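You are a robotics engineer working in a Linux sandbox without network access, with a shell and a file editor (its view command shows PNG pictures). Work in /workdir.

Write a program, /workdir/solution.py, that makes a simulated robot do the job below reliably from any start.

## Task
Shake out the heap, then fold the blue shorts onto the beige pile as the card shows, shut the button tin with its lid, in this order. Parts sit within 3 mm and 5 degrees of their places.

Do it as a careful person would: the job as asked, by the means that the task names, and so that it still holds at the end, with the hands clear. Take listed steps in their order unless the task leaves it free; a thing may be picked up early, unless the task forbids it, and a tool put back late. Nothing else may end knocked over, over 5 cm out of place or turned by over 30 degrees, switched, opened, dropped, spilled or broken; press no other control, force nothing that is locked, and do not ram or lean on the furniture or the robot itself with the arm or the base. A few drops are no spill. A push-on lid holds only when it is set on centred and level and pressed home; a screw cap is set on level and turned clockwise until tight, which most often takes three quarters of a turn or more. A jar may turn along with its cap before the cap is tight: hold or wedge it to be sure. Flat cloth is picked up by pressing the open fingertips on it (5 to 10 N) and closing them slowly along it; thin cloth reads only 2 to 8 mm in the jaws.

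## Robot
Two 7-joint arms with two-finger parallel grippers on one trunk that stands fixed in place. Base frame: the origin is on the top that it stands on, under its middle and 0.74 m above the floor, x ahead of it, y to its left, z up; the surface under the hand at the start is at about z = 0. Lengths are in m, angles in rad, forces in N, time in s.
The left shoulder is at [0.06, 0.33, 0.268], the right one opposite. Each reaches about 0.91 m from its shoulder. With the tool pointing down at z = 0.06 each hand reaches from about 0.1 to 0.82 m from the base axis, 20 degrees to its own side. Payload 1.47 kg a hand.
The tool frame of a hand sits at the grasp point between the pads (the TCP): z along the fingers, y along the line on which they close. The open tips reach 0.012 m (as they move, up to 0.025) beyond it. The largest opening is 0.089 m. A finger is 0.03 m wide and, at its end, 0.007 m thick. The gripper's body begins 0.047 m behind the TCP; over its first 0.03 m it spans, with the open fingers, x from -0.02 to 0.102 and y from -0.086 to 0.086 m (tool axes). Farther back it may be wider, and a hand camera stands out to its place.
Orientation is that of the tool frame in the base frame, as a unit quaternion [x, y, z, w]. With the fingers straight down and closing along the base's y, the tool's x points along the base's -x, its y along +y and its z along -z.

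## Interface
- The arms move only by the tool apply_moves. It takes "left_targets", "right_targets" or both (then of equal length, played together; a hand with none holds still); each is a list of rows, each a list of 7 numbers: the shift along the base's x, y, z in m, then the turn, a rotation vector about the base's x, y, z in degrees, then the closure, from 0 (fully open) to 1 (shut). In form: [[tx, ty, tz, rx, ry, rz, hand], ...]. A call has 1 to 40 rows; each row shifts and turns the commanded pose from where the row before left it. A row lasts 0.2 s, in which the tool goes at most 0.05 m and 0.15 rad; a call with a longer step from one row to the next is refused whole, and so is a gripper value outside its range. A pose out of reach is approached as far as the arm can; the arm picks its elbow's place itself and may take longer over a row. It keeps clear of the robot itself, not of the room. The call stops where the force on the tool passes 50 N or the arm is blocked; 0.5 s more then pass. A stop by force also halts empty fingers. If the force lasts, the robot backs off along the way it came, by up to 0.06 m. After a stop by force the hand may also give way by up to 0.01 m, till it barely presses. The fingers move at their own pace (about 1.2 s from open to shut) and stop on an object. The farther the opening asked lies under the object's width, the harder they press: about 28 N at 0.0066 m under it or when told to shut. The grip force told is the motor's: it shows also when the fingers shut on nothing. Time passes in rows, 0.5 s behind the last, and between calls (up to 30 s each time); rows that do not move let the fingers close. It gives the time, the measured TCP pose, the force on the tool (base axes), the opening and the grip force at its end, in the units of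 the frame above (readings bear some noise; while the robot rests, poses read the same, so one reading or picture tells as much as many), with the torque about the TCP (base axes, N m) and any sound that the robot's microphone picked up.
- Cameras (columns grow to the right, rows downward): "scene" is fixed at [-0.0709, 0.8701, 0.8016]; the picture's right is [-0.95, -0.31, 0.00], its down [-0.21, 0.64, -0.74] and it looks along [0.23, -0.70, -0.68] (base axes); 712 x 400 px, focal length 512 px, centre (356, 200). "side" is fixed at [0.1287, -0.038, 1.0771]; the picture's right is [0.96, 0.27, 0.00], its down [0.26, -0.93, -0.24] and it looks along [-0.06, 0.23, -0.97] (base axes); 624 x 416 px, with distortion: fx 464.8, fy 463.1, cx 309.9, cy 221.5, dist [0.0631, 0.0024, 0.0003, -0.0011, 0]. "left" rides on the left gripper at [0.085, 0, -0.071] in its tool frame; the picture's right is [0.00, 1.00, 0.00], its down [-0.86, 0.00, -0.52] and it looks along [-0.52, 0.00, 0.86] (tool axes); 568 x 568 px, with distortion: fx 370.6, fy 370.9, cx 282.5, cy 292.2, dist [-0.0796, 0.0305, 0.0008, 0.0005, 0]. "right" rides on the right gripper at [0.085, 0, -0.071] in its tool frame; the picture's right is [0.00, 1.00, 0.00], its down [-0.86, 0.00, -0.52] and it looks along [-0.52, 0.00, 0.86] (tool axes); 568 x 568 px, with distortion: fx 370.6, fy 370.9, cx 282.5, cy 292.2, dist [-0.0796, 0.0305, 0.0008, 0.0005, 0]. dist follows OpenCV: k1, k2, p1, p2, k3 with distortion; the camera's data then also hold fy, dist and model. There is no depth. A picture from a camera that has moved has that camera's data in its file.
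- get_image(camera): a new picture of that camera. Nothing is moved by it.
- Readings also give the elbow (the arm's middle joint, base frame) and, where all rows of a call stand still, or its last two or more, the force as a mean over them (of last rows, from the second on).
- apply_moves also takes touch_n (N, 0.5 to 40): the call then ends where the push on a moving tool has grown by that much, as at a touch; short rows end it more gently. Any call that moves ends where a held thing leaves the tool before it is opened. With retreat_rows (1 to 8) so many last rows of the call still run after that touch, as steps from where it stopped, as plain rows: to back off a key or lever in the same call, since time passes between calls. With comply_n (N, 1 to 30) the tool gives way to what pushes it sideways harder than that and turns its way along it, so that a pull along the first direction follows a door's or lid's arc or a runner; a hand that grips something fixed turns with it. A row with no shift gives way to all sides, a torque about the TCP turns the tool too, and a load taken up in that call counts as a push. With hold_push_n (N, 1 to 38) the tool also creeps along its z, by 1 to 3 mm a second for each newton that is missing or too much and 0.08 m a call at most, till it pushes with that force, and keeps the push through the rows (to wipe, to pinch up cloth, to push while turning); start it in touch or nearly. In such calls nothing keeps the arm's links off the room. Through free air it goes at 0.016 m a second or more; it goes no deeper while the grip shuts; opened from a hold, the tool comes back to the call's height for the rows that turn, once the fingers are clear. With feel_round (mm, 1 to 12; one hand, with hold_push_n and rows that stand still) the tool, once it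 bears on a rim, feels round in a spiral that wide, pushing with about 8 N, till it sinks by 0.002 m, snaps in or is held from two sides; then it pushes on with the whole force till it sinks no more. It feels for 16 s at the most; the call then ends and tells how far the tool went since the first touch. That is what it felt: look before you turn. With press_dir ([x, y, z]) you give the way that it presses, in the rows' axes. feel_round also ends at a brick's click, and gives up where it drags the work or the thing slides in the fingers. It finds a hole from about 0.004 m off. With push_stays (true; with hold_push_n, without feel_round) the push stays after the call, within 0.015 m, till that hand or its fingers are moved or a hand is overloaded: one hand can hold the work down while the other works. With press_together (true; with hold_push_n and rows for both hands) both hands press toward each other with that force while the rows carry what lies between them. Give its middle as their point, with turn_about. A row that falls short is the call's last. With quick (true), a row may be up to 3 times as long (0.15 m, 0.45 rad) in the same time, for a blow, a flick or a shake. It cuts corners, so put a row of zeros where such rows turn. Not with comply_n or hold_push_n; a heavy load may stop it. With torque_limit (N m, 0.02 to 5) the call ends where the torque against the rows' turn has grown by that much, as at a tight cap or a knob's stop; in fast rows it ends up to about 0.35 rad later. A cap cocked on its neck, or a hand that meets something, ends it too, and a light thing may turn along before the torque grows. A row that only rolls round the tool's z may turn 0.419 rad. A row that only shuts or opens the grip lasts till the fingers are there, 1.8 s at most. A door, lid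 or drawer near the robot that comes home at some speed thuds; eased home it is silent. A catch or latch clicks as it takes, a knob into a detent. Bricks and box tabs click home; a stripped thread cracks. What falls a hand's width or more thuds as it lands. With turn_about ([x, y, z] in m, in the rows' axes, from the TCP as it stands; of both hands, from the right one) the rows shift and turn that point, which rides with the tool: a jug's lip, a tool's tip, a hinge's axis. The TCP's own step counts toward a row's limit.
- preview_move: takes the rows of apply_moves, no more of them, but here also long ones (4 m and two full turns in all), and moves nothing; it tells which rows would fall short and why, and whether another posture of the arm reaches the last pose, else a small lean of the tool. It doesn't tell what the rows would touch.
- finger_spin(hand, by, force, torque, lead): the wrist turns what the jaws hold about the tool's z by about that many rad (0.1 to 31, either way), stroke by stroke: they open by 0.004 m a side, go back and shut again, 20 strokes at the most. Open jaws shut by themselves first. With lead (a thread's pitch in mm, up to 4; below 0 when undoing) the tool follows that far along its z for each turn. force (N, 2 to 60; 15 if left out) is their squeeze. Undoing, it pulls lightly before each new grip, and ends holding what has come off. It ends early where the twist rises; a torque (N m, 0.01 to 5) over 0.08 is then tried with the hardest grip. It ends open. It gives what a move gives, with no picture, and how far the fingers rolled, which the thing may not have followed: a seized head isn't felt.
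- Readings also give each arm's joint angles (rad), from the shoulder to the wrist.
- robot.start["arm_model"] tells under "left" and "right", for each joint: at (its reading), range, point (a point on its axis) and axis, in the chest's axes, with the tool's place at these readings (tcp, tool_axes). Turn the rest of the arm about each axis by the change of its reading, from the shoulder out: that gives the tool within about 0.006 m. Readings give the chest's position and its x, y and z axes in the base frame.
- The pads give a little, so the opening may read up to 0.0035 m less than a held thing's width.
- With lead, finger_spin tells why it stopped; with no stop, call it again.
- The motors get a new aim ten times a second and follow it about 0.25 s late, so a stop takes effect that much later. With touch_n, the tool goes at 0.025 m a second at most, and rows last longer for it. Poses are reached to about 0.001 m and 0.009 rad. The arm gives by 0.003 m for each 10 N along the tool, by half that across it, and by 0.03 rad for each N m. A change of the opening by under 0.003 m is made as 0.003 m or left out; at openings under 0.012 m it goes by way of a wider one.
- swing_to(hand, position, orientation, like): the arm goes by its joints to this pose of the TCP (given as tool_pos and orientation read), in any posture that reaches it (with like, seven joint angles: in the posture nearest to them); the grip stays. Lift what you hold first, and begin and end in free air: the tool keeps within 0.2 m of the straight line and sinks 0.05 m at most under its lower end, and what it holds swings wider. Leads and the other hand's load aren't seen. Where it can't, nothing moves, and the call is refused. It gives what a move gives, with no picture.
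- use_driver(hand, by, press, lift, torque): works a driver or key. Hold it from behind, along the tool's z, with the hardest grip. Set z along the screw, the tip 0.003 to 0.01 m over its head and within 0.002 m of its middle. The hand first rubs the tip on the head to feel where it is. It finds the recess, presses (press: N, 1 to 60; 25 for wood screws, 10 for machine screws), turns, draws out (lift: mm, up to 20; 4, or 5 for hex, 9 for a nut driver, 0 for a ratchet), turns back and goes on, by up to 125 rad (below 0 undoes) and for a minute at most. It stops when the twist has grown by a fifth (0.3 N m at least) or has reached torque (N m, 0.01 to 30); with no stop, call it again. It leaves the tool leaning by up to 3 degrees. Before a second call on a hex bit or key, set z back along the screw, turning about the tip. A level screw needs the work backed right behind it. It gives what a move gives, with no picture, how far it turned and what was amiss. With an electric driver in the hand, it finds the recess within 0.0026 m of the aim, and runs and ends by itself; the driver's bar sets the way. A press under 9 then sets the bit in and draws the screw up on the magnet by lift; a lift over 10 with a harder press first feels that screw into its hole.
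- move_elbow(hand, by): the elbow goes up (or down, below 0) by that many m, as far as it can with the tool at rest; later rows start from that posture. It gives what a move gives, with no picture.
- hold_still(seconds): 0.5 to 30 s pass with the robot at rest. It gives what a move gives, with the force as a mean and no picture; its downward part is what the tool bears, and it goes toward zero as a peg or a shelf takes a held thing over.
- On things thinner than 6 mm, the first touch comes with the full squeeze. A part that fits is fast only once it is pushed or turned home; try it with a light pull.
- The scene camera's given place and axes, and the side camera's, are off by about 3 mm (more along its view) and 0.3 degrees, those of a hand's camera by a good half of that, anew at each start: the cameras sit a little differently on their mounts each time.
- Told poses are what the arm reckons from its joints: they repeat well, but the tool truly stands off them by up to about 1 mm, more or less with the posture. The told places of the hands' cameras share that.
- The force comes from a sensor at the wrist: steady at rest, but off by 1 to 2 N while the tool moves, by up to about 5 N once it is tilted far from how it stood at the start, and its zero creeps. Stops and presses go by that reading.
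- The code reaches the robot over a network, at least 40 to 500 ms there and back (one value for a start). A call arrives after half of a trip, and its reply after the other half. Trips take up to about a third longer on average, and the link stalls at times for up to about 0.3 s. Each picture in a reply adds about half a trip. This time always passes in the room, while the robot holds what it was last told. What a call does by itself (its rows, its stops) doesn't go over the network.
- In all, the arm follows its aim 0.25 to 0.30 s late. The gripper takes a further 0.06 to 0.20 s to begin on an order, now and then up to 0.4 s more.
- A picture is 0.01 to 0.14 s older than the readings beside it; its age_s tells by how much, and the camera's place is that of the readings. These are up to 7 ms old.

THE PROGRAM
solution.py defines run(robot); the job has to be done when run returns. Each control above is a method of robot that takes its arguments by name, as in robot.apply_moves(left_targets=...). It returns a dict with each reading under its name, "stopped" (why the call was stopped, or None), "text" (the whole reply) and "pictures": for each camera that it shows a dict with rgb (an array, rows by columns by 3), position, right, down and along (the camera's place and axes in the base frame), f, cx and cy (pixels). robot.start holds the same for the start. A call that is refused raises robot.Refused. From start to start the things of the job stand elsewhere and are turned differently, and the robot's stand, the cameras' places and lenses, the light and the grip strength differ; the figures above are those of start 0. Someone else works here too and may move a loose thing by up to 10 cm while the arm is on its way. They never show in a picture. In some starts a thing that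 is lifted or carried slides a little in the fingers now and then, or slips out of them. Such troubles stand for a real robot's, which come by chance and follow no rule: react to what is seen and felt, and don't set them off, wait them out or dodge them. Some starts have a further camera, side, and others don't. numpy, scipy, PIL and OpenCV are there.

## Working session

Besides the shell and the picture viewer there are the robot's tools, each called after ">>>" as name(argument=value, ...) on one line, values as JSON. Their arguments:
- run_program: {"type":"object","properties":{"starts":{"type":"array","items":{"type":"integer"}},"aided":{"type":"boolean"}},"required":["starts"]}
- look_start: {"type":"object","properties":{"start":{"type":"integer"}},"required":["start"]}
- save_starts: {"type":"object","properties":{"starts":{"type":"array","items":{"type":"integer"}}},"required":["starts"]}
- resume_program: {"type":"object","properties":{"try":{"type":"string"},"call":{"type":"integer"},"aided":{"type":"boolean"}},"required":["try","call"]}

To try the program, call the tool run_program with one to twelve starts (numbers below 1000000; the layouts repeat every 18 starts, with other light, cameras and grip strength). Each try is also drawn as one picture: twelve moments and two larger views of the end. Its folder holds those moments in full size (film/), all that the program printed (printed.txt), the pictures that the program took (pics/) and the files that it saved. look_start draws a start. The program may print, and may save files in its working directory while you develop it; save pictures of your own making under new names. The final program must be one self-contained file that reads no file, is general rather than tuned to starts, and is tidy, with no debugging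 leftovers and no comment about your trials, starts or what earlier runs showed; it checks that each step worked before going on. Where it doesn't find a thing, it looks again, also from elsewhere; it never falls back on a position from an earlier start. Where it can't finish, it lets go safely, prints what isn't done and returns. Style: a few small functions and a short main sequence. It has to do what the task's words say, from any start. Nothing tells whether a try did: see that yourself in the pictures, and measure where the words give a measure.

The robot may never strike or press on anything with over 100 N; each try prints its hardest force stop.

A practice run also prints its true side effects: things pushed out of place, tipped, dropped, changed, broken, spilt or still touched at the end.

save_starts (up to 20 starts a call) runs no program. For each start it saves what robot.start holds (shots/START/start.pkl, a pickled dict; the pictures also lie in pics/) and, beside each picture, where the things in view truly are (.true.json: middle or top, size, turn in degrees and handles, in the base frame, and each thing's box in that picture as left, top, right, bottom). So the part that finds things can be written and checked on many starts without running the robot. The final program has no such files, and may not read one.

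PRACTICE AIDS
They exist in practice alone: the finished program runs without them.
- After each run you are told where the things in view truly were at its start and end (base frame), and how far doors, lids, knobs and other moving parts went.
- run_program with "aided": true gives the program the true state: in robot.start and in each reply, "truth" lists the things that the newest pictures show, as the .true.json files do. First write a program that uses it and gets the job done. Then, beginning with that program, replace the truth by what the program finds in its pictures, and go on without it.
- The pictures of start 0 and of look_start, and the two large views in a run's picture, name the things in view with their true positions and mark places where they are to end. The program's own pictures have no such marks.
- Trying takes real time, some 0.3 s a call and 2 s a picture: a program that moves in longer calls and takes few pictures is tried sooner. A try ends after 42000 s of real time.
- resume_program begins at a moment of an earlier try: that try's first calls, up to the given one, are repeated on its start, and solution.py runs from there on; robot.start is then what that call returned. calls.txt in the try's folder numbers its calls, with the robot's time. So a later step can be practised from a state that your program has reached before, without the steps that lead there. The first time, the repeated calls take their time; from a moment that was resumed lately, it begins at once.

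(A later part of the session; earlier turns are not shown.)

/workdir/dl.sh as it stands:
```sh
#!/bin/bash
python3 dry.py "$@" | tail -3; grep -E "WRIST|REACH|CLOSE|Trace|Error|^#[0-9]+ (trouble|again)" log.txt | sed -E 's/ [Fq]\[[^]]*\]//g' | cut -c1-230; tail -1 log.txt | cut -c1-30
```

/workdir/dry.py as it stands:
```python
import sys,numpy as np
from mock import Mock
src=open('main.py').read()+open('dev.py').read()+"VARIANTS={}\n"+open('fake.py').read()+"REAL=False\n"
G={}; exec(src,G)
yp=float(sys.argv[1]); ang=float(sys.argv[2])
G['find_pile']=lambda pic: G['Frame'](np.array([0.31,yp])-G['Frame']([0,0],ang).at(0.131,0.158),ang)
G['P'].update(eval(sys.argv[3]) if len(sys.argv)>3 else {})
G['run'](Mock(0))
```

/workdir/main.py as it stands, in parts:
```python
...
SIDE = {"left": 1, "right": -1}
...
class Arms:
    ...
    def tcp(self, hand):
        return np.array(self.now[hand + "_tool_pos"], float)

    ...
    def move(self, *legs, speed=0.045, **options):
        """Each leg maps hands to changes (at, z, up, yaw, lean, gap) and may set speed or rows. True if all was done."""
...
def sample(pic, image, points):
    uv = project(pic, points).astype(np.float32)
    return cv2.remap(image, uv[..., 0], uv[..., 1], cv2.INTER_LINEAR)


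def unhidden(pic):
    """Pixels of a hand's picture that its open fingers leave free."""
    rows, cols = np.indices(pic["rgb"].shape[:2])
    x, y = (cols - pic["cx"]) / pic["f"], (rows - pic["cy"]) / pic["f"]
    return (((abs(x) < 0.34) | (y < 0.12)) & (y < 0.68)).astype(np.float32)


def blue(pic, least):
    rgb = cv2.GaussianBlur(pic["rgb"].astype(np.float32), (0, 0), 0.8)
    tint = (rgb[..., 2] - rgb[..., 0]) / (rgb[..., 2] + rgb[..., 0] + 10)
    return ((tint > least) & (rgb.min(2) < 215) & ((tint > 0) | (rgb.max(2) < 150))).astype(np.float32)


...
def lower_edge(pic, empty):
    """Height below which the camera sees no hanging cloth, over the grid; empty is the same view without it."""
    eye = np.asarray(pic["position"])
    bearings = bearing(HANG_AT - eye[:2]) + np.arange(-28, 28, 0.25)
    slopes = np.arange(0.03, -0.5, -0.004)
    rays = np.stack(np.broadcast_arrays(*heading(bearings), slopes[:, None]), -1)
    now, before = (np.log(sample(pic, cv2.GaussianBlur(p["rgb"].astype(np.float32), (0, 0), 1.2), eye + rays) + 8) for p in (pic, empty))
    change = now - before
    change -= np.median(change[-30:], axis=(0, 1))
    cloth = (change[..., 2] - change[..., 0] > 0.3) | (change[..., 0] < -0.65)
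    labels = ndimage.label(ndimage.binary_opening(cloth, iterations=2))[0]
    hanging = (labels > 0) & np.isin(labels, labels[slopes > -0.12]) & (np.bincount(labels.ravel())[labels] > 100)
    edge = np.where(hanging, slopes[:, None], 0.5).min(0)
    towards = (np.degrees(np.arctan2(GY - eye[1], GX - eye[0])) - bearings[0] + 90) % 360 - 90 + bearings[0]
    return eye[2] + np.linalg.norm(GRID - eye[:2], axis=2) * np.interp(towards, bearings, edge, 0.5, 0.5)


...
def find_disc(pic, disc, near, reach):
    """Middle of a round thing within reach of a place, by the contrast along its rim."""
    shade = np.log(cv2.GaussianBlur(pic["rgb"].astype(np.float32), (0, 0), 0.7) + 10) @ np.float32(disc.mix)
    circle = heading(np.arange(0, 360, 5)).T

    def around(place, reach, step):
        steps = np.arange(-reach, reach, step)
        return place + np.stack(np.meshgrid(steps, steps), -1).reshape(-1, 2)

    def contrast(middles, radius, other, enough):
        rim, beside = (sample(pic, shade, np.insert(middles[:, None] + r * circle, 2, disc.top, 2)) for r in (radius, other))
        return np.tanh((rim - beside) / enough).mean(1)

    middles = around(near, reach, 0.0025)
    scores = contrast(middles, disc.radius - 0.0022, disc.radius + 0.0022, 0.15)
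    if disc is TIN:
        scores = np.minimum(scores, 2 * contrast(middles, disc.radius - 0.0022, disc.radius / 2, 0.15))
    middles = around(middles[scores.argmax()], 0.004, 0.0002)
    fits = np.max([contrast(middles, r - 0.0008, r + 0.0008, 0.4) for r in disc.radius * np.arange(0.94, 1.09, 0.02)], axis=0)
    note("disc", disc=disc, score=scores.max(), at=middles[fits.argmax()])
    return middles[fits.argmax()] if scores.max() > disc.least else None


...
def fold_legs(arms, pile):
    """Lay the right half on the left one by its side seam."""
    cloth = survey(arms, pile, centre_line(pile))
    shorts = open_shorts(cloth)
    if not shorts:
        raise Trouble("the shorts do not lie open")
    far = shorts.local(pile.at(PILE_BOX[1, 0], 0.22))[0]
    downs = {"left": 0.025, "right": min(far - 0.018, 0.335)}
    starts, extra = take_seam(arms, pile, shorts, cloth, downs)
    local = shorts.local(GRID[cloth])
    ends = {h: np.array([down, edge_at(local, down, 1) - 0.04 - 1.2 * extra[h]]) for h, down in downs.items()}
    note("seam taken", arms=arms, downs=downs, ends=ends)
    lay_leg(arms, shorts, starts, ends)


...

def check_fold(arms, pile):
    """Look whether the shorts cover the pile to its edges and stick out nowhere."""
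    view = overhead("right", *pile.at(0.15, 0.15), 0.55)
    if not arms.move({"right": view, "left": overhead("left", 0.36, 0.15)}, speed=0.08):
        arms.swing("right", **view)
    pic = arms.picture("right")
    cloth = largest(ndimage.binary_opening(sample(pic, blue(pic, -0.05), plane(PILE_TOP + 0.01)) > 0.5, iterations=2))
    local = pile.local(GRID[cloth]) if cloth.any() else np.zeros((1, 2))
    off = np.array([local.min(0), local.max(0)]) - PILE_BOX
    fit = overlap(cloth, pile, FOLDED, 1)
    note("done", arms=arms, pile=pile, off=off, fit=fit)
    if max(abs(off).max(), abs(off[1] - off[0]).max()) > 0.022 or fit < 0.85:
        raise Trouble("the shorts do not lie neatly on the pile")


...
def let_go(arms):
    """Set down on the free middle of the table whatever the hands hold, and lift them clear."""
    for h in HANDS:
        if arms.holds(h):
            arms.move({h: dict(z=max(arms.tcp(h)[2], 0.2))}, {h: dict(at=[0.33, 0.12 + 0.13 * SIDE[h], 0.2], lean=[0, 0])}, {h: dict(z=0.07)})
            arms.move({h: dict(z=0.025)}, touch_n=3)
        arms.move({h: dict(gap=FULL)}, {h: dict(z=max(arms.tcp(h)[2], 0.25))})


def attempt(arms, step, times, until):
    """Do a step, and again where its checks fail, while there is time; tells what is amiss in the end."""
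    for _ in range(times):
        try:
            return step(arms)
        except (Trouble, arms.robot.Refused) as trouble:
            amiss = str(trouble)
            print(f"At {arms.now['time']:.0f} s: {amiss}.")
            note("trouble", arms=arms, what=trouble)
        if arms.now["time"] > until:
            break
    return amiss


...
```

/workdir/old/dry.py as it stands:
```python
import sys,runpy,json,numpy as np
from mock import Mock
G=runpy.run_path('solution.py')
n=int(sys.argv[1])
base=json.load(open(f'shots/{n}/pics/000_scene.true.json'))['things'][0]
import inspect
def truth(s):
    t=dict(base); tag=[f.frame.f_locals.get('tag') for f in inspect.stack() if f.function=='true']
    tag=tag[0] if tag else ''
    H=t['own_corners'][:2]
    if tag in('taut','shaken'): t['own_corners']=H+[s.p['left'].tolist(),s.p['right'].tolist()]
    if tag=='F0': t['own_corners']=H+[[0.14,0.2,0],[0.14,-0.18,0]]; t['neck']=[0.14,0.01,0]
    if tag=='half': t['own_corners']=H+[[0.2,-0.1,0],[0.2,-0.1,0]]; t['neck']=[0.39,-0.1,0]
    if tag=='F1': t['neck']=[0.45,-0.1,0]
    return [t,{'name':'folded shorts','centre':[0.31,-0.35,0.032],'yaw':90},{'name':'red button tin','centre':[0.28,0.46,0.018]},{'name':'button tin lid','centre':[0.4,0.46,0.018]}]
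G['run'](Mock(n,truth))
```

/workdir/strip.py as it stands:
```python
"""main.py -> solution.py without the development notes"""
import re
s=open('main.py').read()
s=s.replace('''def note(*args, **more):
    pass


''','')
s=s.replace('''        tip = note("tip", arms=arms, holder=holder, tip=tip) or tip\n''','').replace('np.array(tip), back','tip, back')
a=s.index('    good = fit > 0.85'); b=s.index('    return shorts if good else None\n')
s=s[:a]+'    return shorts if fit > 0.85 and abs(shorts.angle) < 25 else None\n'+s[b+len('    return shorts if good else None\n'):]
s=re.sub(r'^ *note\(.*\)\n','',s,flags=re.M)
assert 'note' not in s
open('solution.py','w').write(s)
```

```bash
cd /workdir; python3 - <<'E'
s=open('main.py').read()
def rep(a,b):
    global s
    assert s.count(a)==1,(s.count(a),a)
    s=s.replace(a,b)
rep("- 0.04 - 1.2 * extra[h]","- 0.042 - 1.2 * extra[h]")
rep('''        except (Trouble, arms.robot.Refused) as trouble:''','''        except (Trouble, arms.robot.Refused, ValueError, IndexError) as trouble:''')
rep('''    fits = np.max([contrast(middles, r - 0.0008, r + 0.0008, 0.4) for r in disc.radius * np.arange(0.94, 1.09, 0.02)], axis=0)''','''    radii = disc.radius * np.arange(0.94, 1.09, 0.02)
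    fits = np.max([contrast(middles, r - 0.0008, r + 0.0008, 0.4) for r in radii], axis=0)''')
rep('''    now, before = (np.log(sample(pic, cv2.GaussianBlur(p["rgb"].astype(np.float32), (0, 0), 1.2), eye + rays) + 8) for p in (pic, empty))
''','''    now, before = (np.log(sample(pic, smooth(p, 1.2), eye + rays) + 8) for p in (pic, empty))
''')
rep('''    rgb = cv2.GaussianBlur(pic["rgb"].astype(np.float32), (0, 0), 0.8)
''','''    rgb = smooth(pic, 0.8)
''')
rep('''np.log(cv2.GaussianBlur(pic["rgb"].astype(np.float32), (0, 0), 0.7) + 10)''','''np.log(smooth(pic, 0.7) + 10)''')
rep('''def unhidden(pic):''','''def smooth(pic, pixels):
    return cv2.GaussianBlur(pic["rgb"].astype(np.float32), (0, 0), pixels)


def unhidden(pic):''')
rep('''            arms.move({h: dict(z=max(arms.tcp(h)[2], 0.2))}, {h: dict(at=[0.33, 0.12 + 0.13 * SIDE[h], 0.2], lean=[0, 0])}, {h: dict(z=0.07)})
''','''            arms.move({h: dict(z=max(arms.tcp(h)[2], 0.2))}, {h: dict(at=[0.33, 0.12 + 0.13 * SIDE[h], 0.2], lean=[0, 0])},
                      {h: dict(z=0.07)})
''')
open('main.py','w').write(s)
f=open('fake.py').read()
if 'def check_fold' not in f:
    f+='''

_check = check_fold


def check_fold(arms, pile):
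    try:
        _check(arms, pile)
    except Trouble:
        pass
'''
open('fake.py','w').write(f)
E
for a in "-0.27 -4" "-0.37 7"; do echo == $a; ./dl.sh $a "{}" | cut -c1-200 | head -12; done; python3 strip.py; python3 - <<'E'
import ast,builtins
src=open('/workdir/solution.py').read(); t=ast.parse(src)
defined=set(dir(builtins))
for n in ast.walk(t):
    if isinstance(n,(ast.FunctionDef,ast.ClassDef)): defined.add(n.name)
    elif isinstance(n,ast.arg): defined.add(n.arg)
    elif isinstance(n,ast.Name) and isinstance(n.ctx,ast.Store): defined.add(n.id)
    elif isinstance(n,ast.alias): defined.add(n.asname or n.name)
    elif isinstance(n,ast.ExceptHandler) and n.name: defined.add(n.name)
used={n.id for n in ast.walk(t) if isinstance(n,ast.Name) and isinstance(n.ctx,ast.Load)}
print('undefined',used-defined,'unused',defined-used-set(dir(builtins)))
E
sed -n 1,55p solution.py; sed -n '/^# ---.*tin/,$p' solution.py
```

```text
== -0.27 -4
ended: KeyError('angle')
Traceback (most recent call last):
KeyError: 'angle'

== -0.37 7
ended: KeyError('angle')
Traceback (most recent call last):
KeyError: 'angle'

undefined set() unused {'sync', 'move', 'holds', 'width', 'run', 'tcp', '_', '__init__', 'picture', 'carry'}
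"""Shakes out the blue shorts, folds them onto the pile and shuts the button tin."""
from collections import namedtuple

import cv2
import numpy as np
from scipy import ndimage
from scipy.spatial.transform import Rotation as Rot

HANDS = ("left", "right")
SIDE = {"left": 1, "right": -1}
OTHER = {"left": "right", "right": "left"}
SHOULDER = {h: np.array([0.06, 0.33 * s, 0.268]) for h, s in SIDE.items()}
FULL = 0.089
TIPS = 0.024
TABLE_EDGE, WAIST_X = 0.485, 0.118
PILE_TOP, BOARD_TOP = 0.04, 0.01
HANG_AT, HANG_TOP = np.array([0.35, 0.05]), 0.84
VIEW_TURNS = (100, 75, 50)

# The way of one leg over the other, as shares of its width, of each hand's rise and of the swing to the table's edge.
SWEEP = ((0.06, 0.45, 0), (0.25, 0.85, 0.2), (0.5, 1, 0.5), (0.75, 0.8, 1), (0.93, 0.35, 1), (1.03, 0.1, 0.5), (1, 0, 0))
SWEEP_RISE = {"left": 0.11, "right": 0.17}
# The stroke that unrolls the seam after it: share of that swing, way out, height and lean.
STROKE = ((0, -0.006, 0.019, 0), (1, -0.01, 0.017, 0), (1, 0.02, 0.017, 8), (1, 0.07, 0.017, 15))
SEAM_NIP = {"left": 0.002, "right": 0.006}
FOLD_LINE = {"left": 0.27, "right": 0.254}
FOLD_GAP = 0.055

# Outlines as (down from the waist, out from the centre line).
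HALF = np.array([[0, 0], [0, 0.185], [0.04, 0.185], [0.15, 0.228], [0.28, 0.258], [0.465, 0.29], [0.465, 0.07], [0.28, 0]])
FOLDED = np.array([[0, 0], [0, 0.19], [0.04, 0.19], [0.075, 0.205], [0.075, 0.30], [0.24, 0.29], [0.27, 0.278], [0.27, 0]])
PILE_BOX = np.array([[-0.003, -0.002], [0.274, 0.308]])
BOARD = np.array([[-0.02, -0.01], [-0.02, 0.335], [0.285, 0.335], [0.285, -0.01]])
PATS = ((0.25, 0.04), (0.25, 0.13), (0.25, 0.225), (0.195, 0.245), (0.195, 0.15), (0.195, 0.04), (0.14, 0.04), (0.14, 0.12),
        (0.165, 0.2), (0.145, 0.25), (0.1, 0.25), (0.1, 0.185), (0.03, 0.16), (0.085, 0.04), (0.025, 0.035))

CELL = 0.002
GX, GY = np.meshgrid(np.arange(0.0, 0.62, CELL), np.arange(-0.66, 0.66, CELL), indexing="ij")
GRID = np.stack([GX, GY], -1)

# Where and how the fingertips close on lying cloth.
Grip = namedtuple("Grip", "at yaw gap lean", defaults=(np.zeros(2),))
# Round things, with the mix of red, green and blue in which they stand out from what lies round them.
Disc = namedtuple("Disc", "name radius top mix least")
LID, TIN = Disc("lid", 0.0275, 0.025, (-1, 2, 0), 0.75), Disc("tin", 0.024, 0.036, (1, -2, 1), 0.38)
SHUT = LID._replace(top=0.04)
LID_YAW = 30


class Trouble(Exception):
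    """A step did not work."""


# ---------------------------------------------------------------- geometry

# ---------------------------------------------------------------- tin

def look_for(arms, disc, spot, height, yaw, reach):
    """Look down with the left hand, the spot a little ahead of what the fingers may hold."""
    goal = dict(at=[*(spot - 0.07 * heading(yaw)), height - 0.105], yaw=yaw, lean=31 * heading(yaw))
    arms.move({"left": goal}, speed=0.07)
    return find_disc(arms.picture("left"), disc, spot, reach)


def locate_disc(arms, disc):
    """Middle of a round thing, from two opposite views, in which the camera's errors cancel."""
    for x, y, yaw in ((0.30, 0.40, 70), (0.30, 0.54, -70), (0.36, 0.47, 0)):
        spot = look_for(arms, disc, np.array([x, y]), 0.42, yaw, 0.2)
        if spot is not None:
            first, second = (look_for(arms, disc, spot, 0.25, yaw, 0.05) for yaw in (-80, 100))
            if first is not None and second is not None and np.linalg.norm(first - second) < 0.015:
                return (first + second) / 2
    raise Trouble(f"the {disc.name} is not seen")


def lower_on(arms, spot, end):
    """Set the upright left hand truly over a spot and lower it until it touches; tells how high it is then."""
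    arms.move({"left": dict(z=max(arms.tcp("left")[2], 0.075))}, {"left": dict(at=[*spot, 0.075], yaw=LID_YAW, lean=[0, 0])})
    arms.move({"left": dict(z=0.069)}, {"rows": 2})
    arms.move({"left": dict(at=arms.state["left"][:2] + spot - arms.tcp("left")[:2])}, {"rows": 2})
    arms.move({"left": dict(z=end)}, touch_n=3)
    return arms.tcp("left")[2]


def feel_top(arms, spot):
    arms.move({"left": dict(z=max(arms.tcp("left")[2], 0.09))}, {"left": dict(gap=0.02)})
    return lower_on(arms, spot, 0.03) - TIPS


def take_lid(arms, lid):
    """Grip the lid by its side; tells how far its middle lies from the hand's."""
    top = feel_top(arms, lid)
    if not 0.012 < top < 0.031:
        raise Trouble("the lid is not where it was seen")
    arms.move({"left": dict(up=0.015)})
    arms.move({"left": dict(gap=0.075)}, {"left": dict(z=top + 0.008)}, {"left": dict(gap=0.0)})
    if abs(arms.width("left") - 2 * LID.radius) > 0.004:
        arms.move({"left": dict(gap=0.075)})
        raise Trouble("the lid is not in the fingers")
    return (lid - arms.tcp("left")[:2]) @ heading(LID_YAW) * heading(LID_YAW)


def set_lid(arms, spot):
    """Lower the lid over the tin, and a little to each side while it bears on the rim; true if it goes over."""
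    for nudge in np.array([[0, 0], [1, 0], [-1, 0], [0, 1], [0, -1]]) * 0.0015:
        above = lower_on(arms, spot + nudge, 0.04) - SHUT.top - 0.0085
        if above < 0.0023:
            return above > -0.0023 and arms.holds("left")
    return False


def shut_tin(arms):
    let_go(arms)
    arms.swing("left", **overhead("left", 0.32, 0.42, 0.42))
    tin, lid = locate_disc(arms, TIN), locate_disc(arms, LID)
    seated = set_lid(arms, tin - take_lid(arms, lid))
    if not seated:
        lower_on(arms, lid, 0.022)
    arms.move({"left": dict(gap=0.075)})
    if not seated:
        raise Trouble("the lid does not go over the tin")
    feel_top(arms, tin)
    arms.move({"left": {}, "rows": 5}, hold_push_n=25)
    top = arms.tcp("left")[2] - TIPS
    arms.move({"left": dict(z=0.12)})
    if abs(top - SHUT.top) > 0.004 or look_for(arms, SHUT, tin, 0.3, LID_YAW, 0.008) is None:
        raise Trouble("the lid does not sit on the tin")


# ---------------------------------------------------------------- job

def let_go(arms):
    """Set down on the free middle of the table whatever the hands hold, and lift them clear."""
    for h in HANDS:
        if arms.holds(h):
            arms.move({h: dict(z=max(arms.tcp(h)[2], 0.2))}, {h: dict(at=[0.33, 0.12 + 0.13 * SIDE[h], 0.2], lean=[0, 0])},
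                      {h: dict(z=0.07)})
            arms.move({h: dict(z=0.025)}, touch_n=3)
        arms.move({h: dict(gap=FULL)}, {h: dict(z=max(arms.tcp(h)[2], 0.25))})


def attempt(arms, step, times, until):
    """Do a step, and again where its checks fail, while there is time; tells what is amiss in the end."""
    for _ in range(times):
        try:
            return step(arms)
        except (Trouble, arms.robot.Refused, ValueError, IndexError) as trouble:
            amiss = str(trouble)
            print(f"At {arms.now['time']:.0f} s: {amiss}.")
        if arms.now["time"] > until:
            break
    return amiss


def run(robot):
    arms = Arms(robot)
    arms.swing("right", **overhead("right", 0.36, -0.36, 0.465))
    arms.swing("left", **overhead("left", 0.32, 0.2))
    for step, job, until in ((fold_shorts, "fold the shorts onto the pile", 900), (shut_tin, "shut the tin", 1400)):
        amiss = attempt(arms, step, 12, until)
        let_go(arms)
        if amiss:
            print(f"Not done: {job} ({amiss}).")
```

```bash
cd /workdir && ls && cat dl.sh && cat fake.py | head -120
```

```text
band.py
base.py
core.py
crop.py
crop2.py
dbg.py
dd.py
dev.py
dl.sh
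dry.py
dry2.py
dual.py
e.py
e_kin.py
e_lid.py
fake.py
fake1.py
fin.py
fl.py
gp.py
hangs.py
hp.py
kin.py
lg.py
lg2.py
lh.py
lib.py
log.txt
main.py
mk.py
mock.py
mont.py
mr.sh
old
ov.py
pics
pile.py
pn.py
qs.py
res10.py
res4.py
rf.sh
runs
rv.py
rz.py
seg.py
shots
solution.py
st.py
start0
strip.py
sur
sv.py
sv2.py
t.py
t2.py
tips.py
tr.py
v
#!/bin/bash
python3 dry.py "$@" | tail -3; grep -E "WRIST|REACH|CLOSE|Trace|Error|^#[0-9]+ (trouble|again)" log.txt | sed -E 's/ [Fq]\[[^]]*\]//g' | cut -c1-230; tail -1 log.txt | cut -c1-30


# ======== kinematic rehearsal: no cloth is touched
STAGE = {"n": 0}
_survey = survey


def survey(arms, pile, y, thickness=0.005, hands=HANDS):
    arms.move({h: overhead(h, 0.32, y + 0.17 * SIDE[h]) if len(hands) > 1 else overhead(h, 0.25, y, 0.56) for h in hands}, speed=0.08)
    STAGE["n"] += 1
    if STAGE["n"] == 1:
        return np.hypot(GX - 0.28, (GY - 0.08) * 0.8) < 0.1
    if STAGE["n"] == 2 and P.get("fail"):
        P["fail"] = 0; STAGE["n"] = 1
        return np.hypot(GX - 0.28, (GY - 0.08) * 0.8) < 0.1
    if STAGE["n"] == 2:
        return Frame([P.get("wx", 0.185), y + P.get("wy", 0.03)], P.get("wa", 0)).mask(np.vstack([HALF, HALF[::-1] * [1, -1]])) & (GX < 0.51)
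    if STAGE["n"] == 3:
        return Frame([WAIST_X, y], P["angle"]).mask(np.vstack([HALF, HALF[::-1] * [1, -1]])) & (GX < 0.51)
    return Frame([WAIST_X, y - 0.12], P["angle"]).mask(HALF) & (GX < 0.51)


def lower_edge(pic, empty):
    return np.full(GX.shape, 0.08)


def lowest_tip(pics, empties):
    return np.array([HANG_AT[0] + P.get("dx", 0), HANG_AT[1] + P.get("dy", 0), 0.08])


AID = False
CAP = 999
Arms.width = lambda self, hand: 0.003
_goal = Arms.goal


def goal(self, hand, **k):
    s = _goal(self, hand, **k)
    if REAL and s[1] > -0.15 and s[1] < 0.27 and 0.13 < s[0] < 0.45:
        s[2] = max(s[2], 0.17 if s[0] > 0.2 or s[1] > -0.1 else 0)
    return s


Arms.goal = goal
_move = Arms.move


def move(self, *legs, **k):
    k.pop("hold_push_n", None); k.pop("push_stays", None); k.pop("touch_n", None)
    return _move(self, *legs, **k)


Arms.move = move
REAL = True
_blue = blue


def blue(pic, least):
    return _blue(pic, least) * (least > -0.1)


def shut_tin(arms):
    pass


_check = check_fold


def check_fold(arms, pile):
    try:
        _check(arms, pile)
    except Trouble:
        pass
```

```bash
cd /workdir && wc solution.py && cat solution.py | head -420
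```

```text
  836  4972 39528 solution.py
"""Shakes out the blue shorts, folds them onto the pile and shuts the button tin."""
from collections import namedtuple

import cv2
import numpy as np
from scipy import ndimage
from scipy.spatial.transform import Rotation as Rot

HANDS = ("left", "right")
SIDE = {"left": 1, "right": -1}
OTHER = {"left": "right", "right": "left"}
SHOULDER = {h: np.array([0.06, 0.33 * s, 0.268]) for h, s in SIDE.items()}
FULL = 0.089
TIPS = 0.024
TABLE_EDGE, WAIST_X = 0.485, 0.118
PILE_TOP, BOARD_TOP = 0.04, 0.01
HANG_AT, HANG_TOP = np.array([0.35, 0.05]), 0.84
VIEW_TURNS = (100, 75, 50)

# The way of one leg over the other, as shares of its width, of each hand's rise and of the swing to the table's edge.
SWEEP = ((0.06, 0.45, 0), (0.25, 0.85, 0.2), (0.5, 1, 0.5), (0.75, 0.8, 1), (0.93, 0.35, 1), (1.03, 0.1, 0.5), (1, 0, 0))
SWEEP_RISE = {"left": 0.11, "right": 0.17}
# The stroke that unrolls the seam after it: share of that swing, way out, height and lean.
STROKE = ((0, -0.006, 0.019, 0), (1, -0.01, 0.017, 0), (1, 0.02, 0.017, 8), (1, 0.07, 0.017, 15))
SEAM_NIP = {"left": 0.002, "right": 0.006}
FOLD_LINE = {"left": 0.27, "right": 0.254}
FOLD_GAP = 0.055

# Outlines as (down from the waist, out from the centre line).
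HALF = np.array([[0, 0], [0, 0.185], [0.04, 0.185], [0.15, 0.228], [0.28, 0.258], [0.465, 0.29], [0.465, 0.07], [0.28, 0]])
FOLDED = np.array([[0, 0], [0, 0.19], [0.04, 0.19], [0.075, 0.205], [0.075, 0.30], [0.24, 0.29], [0.27, 0.278], [0.27, 0]])
PILE_BOX = np.array([[-0.003, -0.002], [0.274, 0.308]])
BOARD = np.array([[-0.02, -0.01], [-0.02, 0.335], [0.285, 0.335], [0.285, -0.01]])
PATS = ((0.25, 0.04), (0.25, 0.13), (0.25, 0.225), (0.195, 0.245), (0.195, 0.15), (0.195, 0.04), (0.14, 0.04), (0.14, 0.12),
        (0.165, 0.2), (0.145, 0.25), (0.1, 0.25), (0.1, 0.185), (0.03, 0.16), (0.085, 0.04), (0.025, 0.035))

CELL = 0.002
GX, GY = np.meshgrid(np.arange(0.0, 0.62, CELL), np.arange(-0.66, 0.66, CELL), indexing="ij")
GRID = np.stack([GX, GY], -1)

# Where and how the fingertips close on lying cloth.
Grip = namedtuple("Grip", "at yaw gap lean", defaults=(np.zeros(2),))
# Round things, with the mix of red, green and blue in which they stand out from what lies round them.
Disc = namedtuple("Disc", "name radius top mix least")
LID, TIN = Disc("lid", 0.0275, 0.025, (-1, 2, 0), 0.75), Disc("tin", 0.024, 0.036, (1, -2, 1), 0.38)
SHUT = LID._replace(top=0.04)
LID_YAW = 30


class Trouble(Exception):
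    """A step did not work."""


# ---------------------------------------------------------------- geometry

def unit(v):
    return np.asarray(v, float) / (np.linalg.norm(v) + 1e-12)


def heading(deg):
    return np.array([np.cos(np.radians(deg)), np.sin(np.radians(deg))])


def bearing(v):
    return np.degrees(np.arctan2(v[1], v[0]))


class Frame:
    """Axes on the table: the first points down the garment from its waist, the second to the left."""

    def __init__(self, origin, angle):
        self.origin, self.angle = np.asarray(origin, float), angle
        self.axes = np.array([heading(angle), heading(angle + 90)])

    def at(self, down, out):
        return self.origin + np.array([down, out]) @ self.axes

    def local(self, points):
        return (points - self.origin) @ self.axes.T

    def mask(self, outline):
        cells = (self.origin + outline @ self.axes - GRID[0, 0]) / CELL
        return cv2.fillPoly(np.zeros(GX.shape, np.uint8), [np.round(cells[:, ::-1]).astype(np.int32)], 1) > 0


# ---------------------------------------------------------------- arms

def attitude(hand, state):
    """Tool orientation for a state (x, y, z, yaw, lean x, lean y, opening), leaned further if out of reach."""
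    upright = Rot.from_euler("z", state[3], degrees=True) * Rot.from_quat([1, 0, 0, 0])
    arm = state[:3] - SHOULDER[hand]

    def leaned(extra):
        lean = np.radians(state[4:6] + extra * unit(arm[:2]))
        return Rot.from_rotvec([lean[1], -lean[0], 0]) * upright

    def span(extra):
        along = leaned(extra).apply([0, 0, 1])
        back = arm - 0.247 * along
        axial = back @ along
        return np.hypot(axial, np.sqrt(max(back @ back - axial ** 2, 0)) - 0.076)

    extra = 0.0
    while span(extra) > 0.625 and extra < 110:
        extra += 1.0
    while extra <= 0 and span(extra) < 0.135 and extra > -45:
        extra -= 1.0
    return leaned(extra)


class Arms:
    """Both hands, moved along straight lines between states."""

    def __init__(self, robot):
        self.robot, self.now = robot, robot.start
        self.state, self.sent, self.pile = {}, {}, None

    def tcp(self, hand):
        return np.array(self.now[hand + "_tool_pos"], float)

    def width(self, hand):
        return self.now[hand + "_gripper_width"]

    def holds(self, hand):
        return self.state[hand][6] == 0 and self.width(hand) > 0.0005

    def picture(self, camera):
        return self.robot.get_image(camera=camera)["pictures"][camera]

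    def sync(self, hand):
        self.state[hand][:3] = self.tcp(hand)
        self.sent[hand] = (self.tcp(hand), Rot.from_quat(self.now[hand + "_orientation"]))

    def swing(self, hand, at, yaw, lean, gap):
        """Go to a state by the joints, into a posture with the elbow over the arm."""
        if self.tcp(hand)[2] < 0.18:
            self.move({hand: dict(z=0.2)})
        state = np.array([*at, yaw, *lean, gap], float)
        azimuth = bearing(state[:2] - SHOULDER[hand][:2])
        first, last = (np.radians([-azimuth, yaw - azimuth]) * SIDE[hand]).tolist()
        try:
            self.now = self.robot.swing_to(hand=hand, position=state[:3].tolist(), like=[first, -0.6, 0, 2.5, 0, 1.0, last],
                                           orientation=attitude(hand, state).as_quat().tolist())
        except self.robot.Refused:
            return self.move({hand: dict(at=state)}, speed=0.08)
        self.state[hand] = state
        self.sync(hand)

    def goal(self, hand, at=(), z=None, up=0.0, yaw=None, lean=None, gap=None):
        s = self.state[hand].copy()
        s[:len(at)] = at
        for part, value in ((2, z), (3, yaw), (slice(4, 6), lean), (6, gap)):
            if value is not None:
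                s[part] = value
        s[2] += up
        return s

    def rows(self, goals, speed, count):
        """Rows that take the hands from their states to these goals together."""
        turn = 0.14 if speed <= 0.05 else 0.3
        while True:
            rows, ends = {h: [] for h in goals}, {}
            for h, goal in goals.items():
                pos, rot = self.sent[h]
                off = (attitude(h, self.state[h]).inv() * rot).as_rotvec()
                for share in np.arange(1, count + 1) / count:
                    s = self.state[h] + (goal - self.state[h]) * share
                    r = attitude(h, s) * Rot.from_rotvec(off * (1 - share))
                    rows[h].append([*(s[:3] - pos), *(r * rot.inv()).as_rotvec(degrees=True), np.clip(1 - s[6] / FULL, 0, 1)])
                    pos, rot = s[:3], r
                ends[h] = (pos, rot)
            steps = np.concatenate(list(rows.values()))
            over = max(np.linalg.norm(steps[:, :3], axis=1).max() / speed,
                       np.radians(np.linalg.norm(steps[:, 3:6], axis=1).max()) / turn)
            if over <= 1 or count > 200:
                self.state.update(goals)
                self.sent.update(ends)
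                return rows
            count = max(count + 1, int(count * min(over, 2)))

    def move(self, *legs, speed=0.045, **options):
        """Each leg maps hands to changes (at, z, up, yaw, lean, gap) and may set speed or rows. True if all was done."""
        hands = [h for h in HANDS if any(h in leg for leg in legs)]
        rows = {h: [] for h in hands}
        for leg in legs:
            goals = {h: self.goal(h, **leg.get(h, {})) for h in hands}
            if leg.get("speed", speed) > 0.05:
                options["quick"] = True
            for h, more in self.rows(goals, leg.get("speed", speed), leg.get("rows", 1)).items():
                rows[h] += more
        for first in range(0, len(rows[hands[0]]), 40):
            targets = {h + "_targets": np.array(rows[h][first:first + 40]).tolist() for h in hands}
            self.now = self.robot.apply_moves(**targets, **options)
            if self.now["stopped"]:
                break
        short = max(np.linalg.norm(self.tcp(h) - self.sent[h][0]) for h in hands) > 0.008
        if short or self.now["stopped"] or "hold_push_n" in options:
            for h in hands:
                self.sync(h)
        return not (short or self.now["stopped"])

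    def carry(self, holders, *legs, **options):
        """A move after which these hands must still hold cloth."""
        done = self.move(*legs, **options)
        if not all(self.holds(h) for h in holders):
            raise Trouble("the cloth is not in the fingers")
        return done


def overhead(hand, x, y, height=0.5):
    """Goal at which the hand's camera looks straight down on (x, y)."""
    yaw = bearing(np.array([x, y]) - SHOULDER[hand][:2]) * 0.5
    return dict(at=[*(np.array([x, y]) - 0.036 * heading(yaw)), height - 0.105], yaw=yaw, lean=31 * heading(yaw), gap=FULL)


def sideways(hand, target, back, z, turn=90, lean=40):
    """Goal at which the open hand points in at target from its own side, with its camera underneath."""
    yaw = turn * SIDE[hand]
    return dict(at=[*(target[:2] + back * heading(yaw)), z], yaw=yaw, lean=-lean * heading(yaw), gap=FULL)


def viewpoint(hand, turn=VIEW_TURNS[0]):
    return sideways(hand, HANG_AT, 0.22, 0.14, turn, 50)


def tips_at(hand, place, z, yaw, lean=(0, 0), **more):
    """Goal that has the ends of the fingers at this place and height."""
    along = attitude(hand, np.array([*place, z + TIPS, yaw, *lean])).apply([0, 0, 1])
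    return dict(at=np.array([*place, z]) - TIPS * along, yaw=yaw, lean=lean, **more)


def shake(hands, times, depth=0.09):
    return [{**{h: dict(up=s * depth) for h in hands}, "speed": 0.14} for _ in range(times) for s in (-1, 0, 1, 0)]


# ---------------------------------------------------------------- pictures

def project(pic, points):
    d = np.asarray(points, float) - pic["position"]
    depth = np.maximum(d @ pic["along"], 1e-3)
    x, y = d @ pic["right"] / depth, d @ pic["down"] / depth
    k1, k2, p1, p2, k3 = pic.get("dist", np.zeros(5))
    r = np.minimum(x * x + y * y, 2.0)
    s = 1 + k1 * r + k2 * r * r + k3 * r ** 3
    x, y = x * s + 2 * p1 * x * y + p2 * (r + 2 * x * x), y * s + p1 * (r + 2 * y * y) + 2 * p2 * x * y
    return np.stack([pic["cx"] + pic["f"] * x, pic["cy"] + pic.get("fy", pic["f"]) * y], -1)


def sample(pic, image, points):
    uv = project(pic, points).astype(np.float32)
    return cv2.remap(image, uv[..., 0], uv[..., 1], cv2.INTER_LINEAR)


def smooth(pic, pixels):
    return cv2.GaussianBlur(pic["rgb"].astype(np.float32), (0, 0), pixels)


def unhidden(pic):
    """Pixels of a hand's picture that its open fingers leave free."""
    rows, cols = np.indices(pic["rgb"].shape[:2])
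    x, y = (cols - pic["cx"]) / pic["f"], (rows - pic["cy"]) / pic["f"]
    return (((abs(x) < 0.34) | (y < 0.12)) & (y < 0.68)).astype(np.float32)


def blue(pic, least):
    rgb = smooth(pic, 0.8)
    tint = (rgb[..., 2] - rgb[..., 0]) / (rgb[..., 2] + rgb[..., 0] + 10)
    return ((tint > least) & (rgb.min(2) < 215) & ((tint > 0) | (rgb.max(2) < 150))).astype(np.float32)


def largest(mask):
    labels, count = ndimage.label(mask)
    return labels == 1 + np.argmax(np.bincount(labels.ravel())[1:]) if count else mask


def plane(z):
    return np.dstack([GX, GY, np.broadcast_to(z, GX.shape)])


def find_pile(pic):
    """The pile's frame, with the origin at the right end of its waistband."""
    rgb = cv2.GaussianBlur(sample(pic, pic["rgb"], plane(PILE_TOP)).astype(np.float32), (0, 0), 0.8) + 5
    r, g, b = np.log(rgb).transpose(2, 0, 1)
    olive = (g - r > -0.29) & (g - r < -0.06) & (b - g < -0.27) & (r > 4) & (r < 5.5)
    core = largest(ndimage.binary_erosion(olive, iterations=15))
    if not core.any():
        return None
    alike = (abs(g - r - np.median((g - r)[core])) < 0.055) & (abs(r - np.median(r[core]) + 0.1) < 0.28)
    mask = ndimage.binary_fill_holes(largest(ndimage.binary_opening(alike, iterations=3)))
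    rim = GRID[mask & ~ndimage.binary_erosion(mask)]

    def on_edges(angle):
        reach = Frame([0, 0], angle).local(rim) * [1, -1]
        return np.exp(-((reach - np.percentile(reach, 94, axis=0)) / 0.002) ** 2).sum()

    turned = Frame([0, 0], max(np.arange(-30, 30, 0.25), key=on_edges))
    down, out = turned.local(rim).T
    far, right = np.percentile(down, 94) + CELL / 2, np.percentile(out, 6) - CELL / 2
    if not (0.24 < far - np.percentile(down, 5) < 0.31 and 0.24 < np.percentile(out, 99) - right < 0.36):
        return None
    return Frame(turned.at(far - FOLDED[:, 0].max(), right), turned.angle)


def ground(pile):
    """Height of what cloth would lie on, over the grid."""
    return np.maximum(BOARD_TOP * pile.mask(BOARD), PILE_TOP * pile.mask(FOLDED))


def cloth_map(pics, pile, thickness=0.005):
    """Where the shorts lie; each cell is taken from the nearest camera that sees it."""
    points = plane(ndimage.gaussian_filter(ground(pile), 5) + thickness)
    cloth, nearest = np.zeros(GX.shape, bool), np.full(GX.shape, np.inf)
    for pic in pics:
        far = np.linalg.norm(GRID - pic["position"][:2], axis=2)
        better = (sample(pic, unhidden(pic), points) > 0.5) & (far < nearest)
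        cloth[better], nearest[better] = sample(pic, blue(pic, -0.05), points)[better] > 0.5, far[better]
    cloth &= np.hypot(GX, GY) > 0.09
    return ndimage.binary_fill_holes(largest(ndimage.binary_opening(cloth, iterations=2)))


def lower_edge(pic, empty):
    """Height below which the camera sees no hanging cloth, over the grid; empty is the same view without it."""
    eye = np.asarray(pic["position"])
    bearings = bearing(HANG_AT - eye[:2]) + np.arange(-28, 28, 0.25)
    slopes = np.arange(0.03, -0.5, -0.004)
    rays = np.stack(np.broadcast_arrays(*heading(bearings), slopes[:, None]), -1)
    now, before = (np.log(sample(pic, smooth(p, 1.2), eye + rays) + 8) for p in (pic, empty))
    change = now - before
    change -= np.median(change[-30:], axis=(0, 1))
    cloth = (change[..., 2] - change[..., 0] > 0.3) | (change[..., 0] < -0.65)
    labels = ndimage.label(ndimage.binary_opening(cloth, iterations=2))[0]
    hanging = (labels > 0) & np.isin(labels, labels[slopes > -0.12]) & (np.bincount(labels.ravel())[labels] > 100)
    edge = np.where(hanging, slopes[:, None], 0.5).min(0)
    towards = (np.degrees(np.arctan2(GY - eye[1], GX - eye[0])) - bearings[0] + 90) % 360 - 90 + bearings[0]
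    return eye[2] + np.linalg.norm(GRID - eye[:2], axis=2) * np.interp(towards, bearings, edge, 0.5, 0.5)


def lowest_tip(pics, empties):
    """The lowest end of the hanging cloth, from views round it."""
    bottom = ndimage.gaussian_filter(np.max([lower_edge(*pair) for pair in zip(pics, empties)], axis=0), 1.5)
    bottom[np.linalg.norm(GRID - HANG_AT, axis=2) > 0.15] = 1
    low = np.unravel_index(bottom.argmin(), bottom.shape)
    eye = np.asarray(pics[1]["position"])
    slope = (bottom - eye[2]) / (np.linalg.norm(GRID - eye[:2], axis=2) + 1e-3)
    labels = ndimage.label((slope < slope[low] + 0.025) & (np.linalg.norm(GRID - GRID[low], axis=2) < 0.05))[0]
    lobe = labels == labels[low]
    return np.array([*GRID[lobe].mean(0), np.percentile(bottom[lobe], 25)])


def find_disc(pic, disc, near, reach):
    """Middle of a round thing within reach of a place, by the contrast along its rim."""
    shade = np.log(smooth(pic, 0.7) + 10) @ np.float32(disc.mix)
    circle = heading(np.arange(0, 360, 5)).T

    def around(place, reach, step):
        steps = np.arange(-reach, reach, step)
        return place + np.stack(np.meshgrid(steps, steps), -1).reshape(-1, 2)

    def contrast(middles, radius, other, enough):
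        rim, beside = (sample(pic, shade, np.insert(middles[:, None] + r * circle, 2, disc.top, 2)) for r in (radius, other))
        return np.tanh((rim - beside) / enough).mean(1)

    middles = around(near, reach, 0.0025)
    scores = contrast(middles, disc.radius - 0.0022, disc.radius + 0.0022, 0.15)
    if disc is TIN:
        scores = np.minimum(scores, 2 * contrast(middles, disc.radius - 0.0022, disc.radius / 2, 0.15))
    middles = around(middles[scores.argmax()], 0.004, 0.0002)
    radii = disc.radius * np.arange(0.94, 1.09, 0.02)
    fits = np.max([contrast(middles, r - 0.0008, r + 0.0008, 0.4) for r in radii], axis=0)
    return middles[fits.argmax()] if scores.max() > disc.least else None


def overlap(cloth, frame, outline, upto):
    """Share that the cloth has in common with an outline, on the table and down to upto."""
    zone = (frame.local(GRID)[..., 0] < upto) & (GX < TABLE_EDGE)
    shape = frame.mask(outline)
    return (cloth & shape & zone).sum() / max(((cloth | shape) & zone).sum(), 1)


def edge_at(points, down, side):
    """How far the cloth reaches to one side at some distance from the waist."""
    row = points[abs(points[:, 0] - down) < 0.015, 1]
    if not len(row):
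        raise Trouble("the shorts do not lie as they should")
    return side * np.percentile(side * row, 99)


# ---------------------------------------------------------------- cloth

def locate_pile(arms):
    for x, y, height in ((0.36, -0.36, 0.465), (0.34, -0.28, 0.55), (0.30, -0.40, 0.55)):
        arms.move({"right": overhead("right", x, y, height)}, speed=0.08)
        pile = find_pile(arms.picture("right"))
        if pile:
            return pile
    raise Trouble("the pile is not seen")


def survey(arms, pile, y, thickness=0.005, hands=HANDS):
    """Map of the shorts from the hands, held over the table beside y, or from one hand over it."""
    arms.move({h: overhead(h, 0.32, y + 0.17 * SIDE[h]) if len(hands) > 1 else overhead(h, 0.25, y, 0.56) for h in hands}, speed=0.08)
    cloth = cloth_map([arms.picture(h) for h in hands], pile, thickness)
    if cloth.sum() * CELL ** 2 < 0.01:
        raise Trouble("the shorts are not seen")
    return cloth


def pinch(arms, pile, grips, thickness=0.006, force=6):
    """Press the open fingertips on the cloth and close them along it."""
    floor = ground(pile)
    away = {h: np.linalg.norm(GRID - g.at, axis=2) for h, g in grips.items()}
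    z = {h: floor[away[h] < 0.025 + g.gap / 2].max() + thickness + 0.004 for h, g in grips.items()}
    sink = max(z[h] - floor[away[h] < 0.008].min() for h in grips)
    over = {h: tips_at(h, g.at, z[h] + 0.07, g.yaw, (g.lean[0], -20 * SIDE[h]), gap=g.gap) for h, g in grips.items()}
    arms.move({**over, "speed": 0.08}, {h: tips_at(h, g.at, z[h], g.yaw, g.lean) for h, g in grips.items()})
    if any(arms.tcp(h)[2] > z[h] + TIPS + 0.015 for h in grips):
        raise Trouble("the hand does not get to the cloth")
    still = {h: {} for h in grips}
    arms.move({**still, "rows": int(sink / 0.0032) + 1}, {**{h: dict(gap=0.0) for h in grips}, "rows": 6}, still, hold_push_n=force)
```

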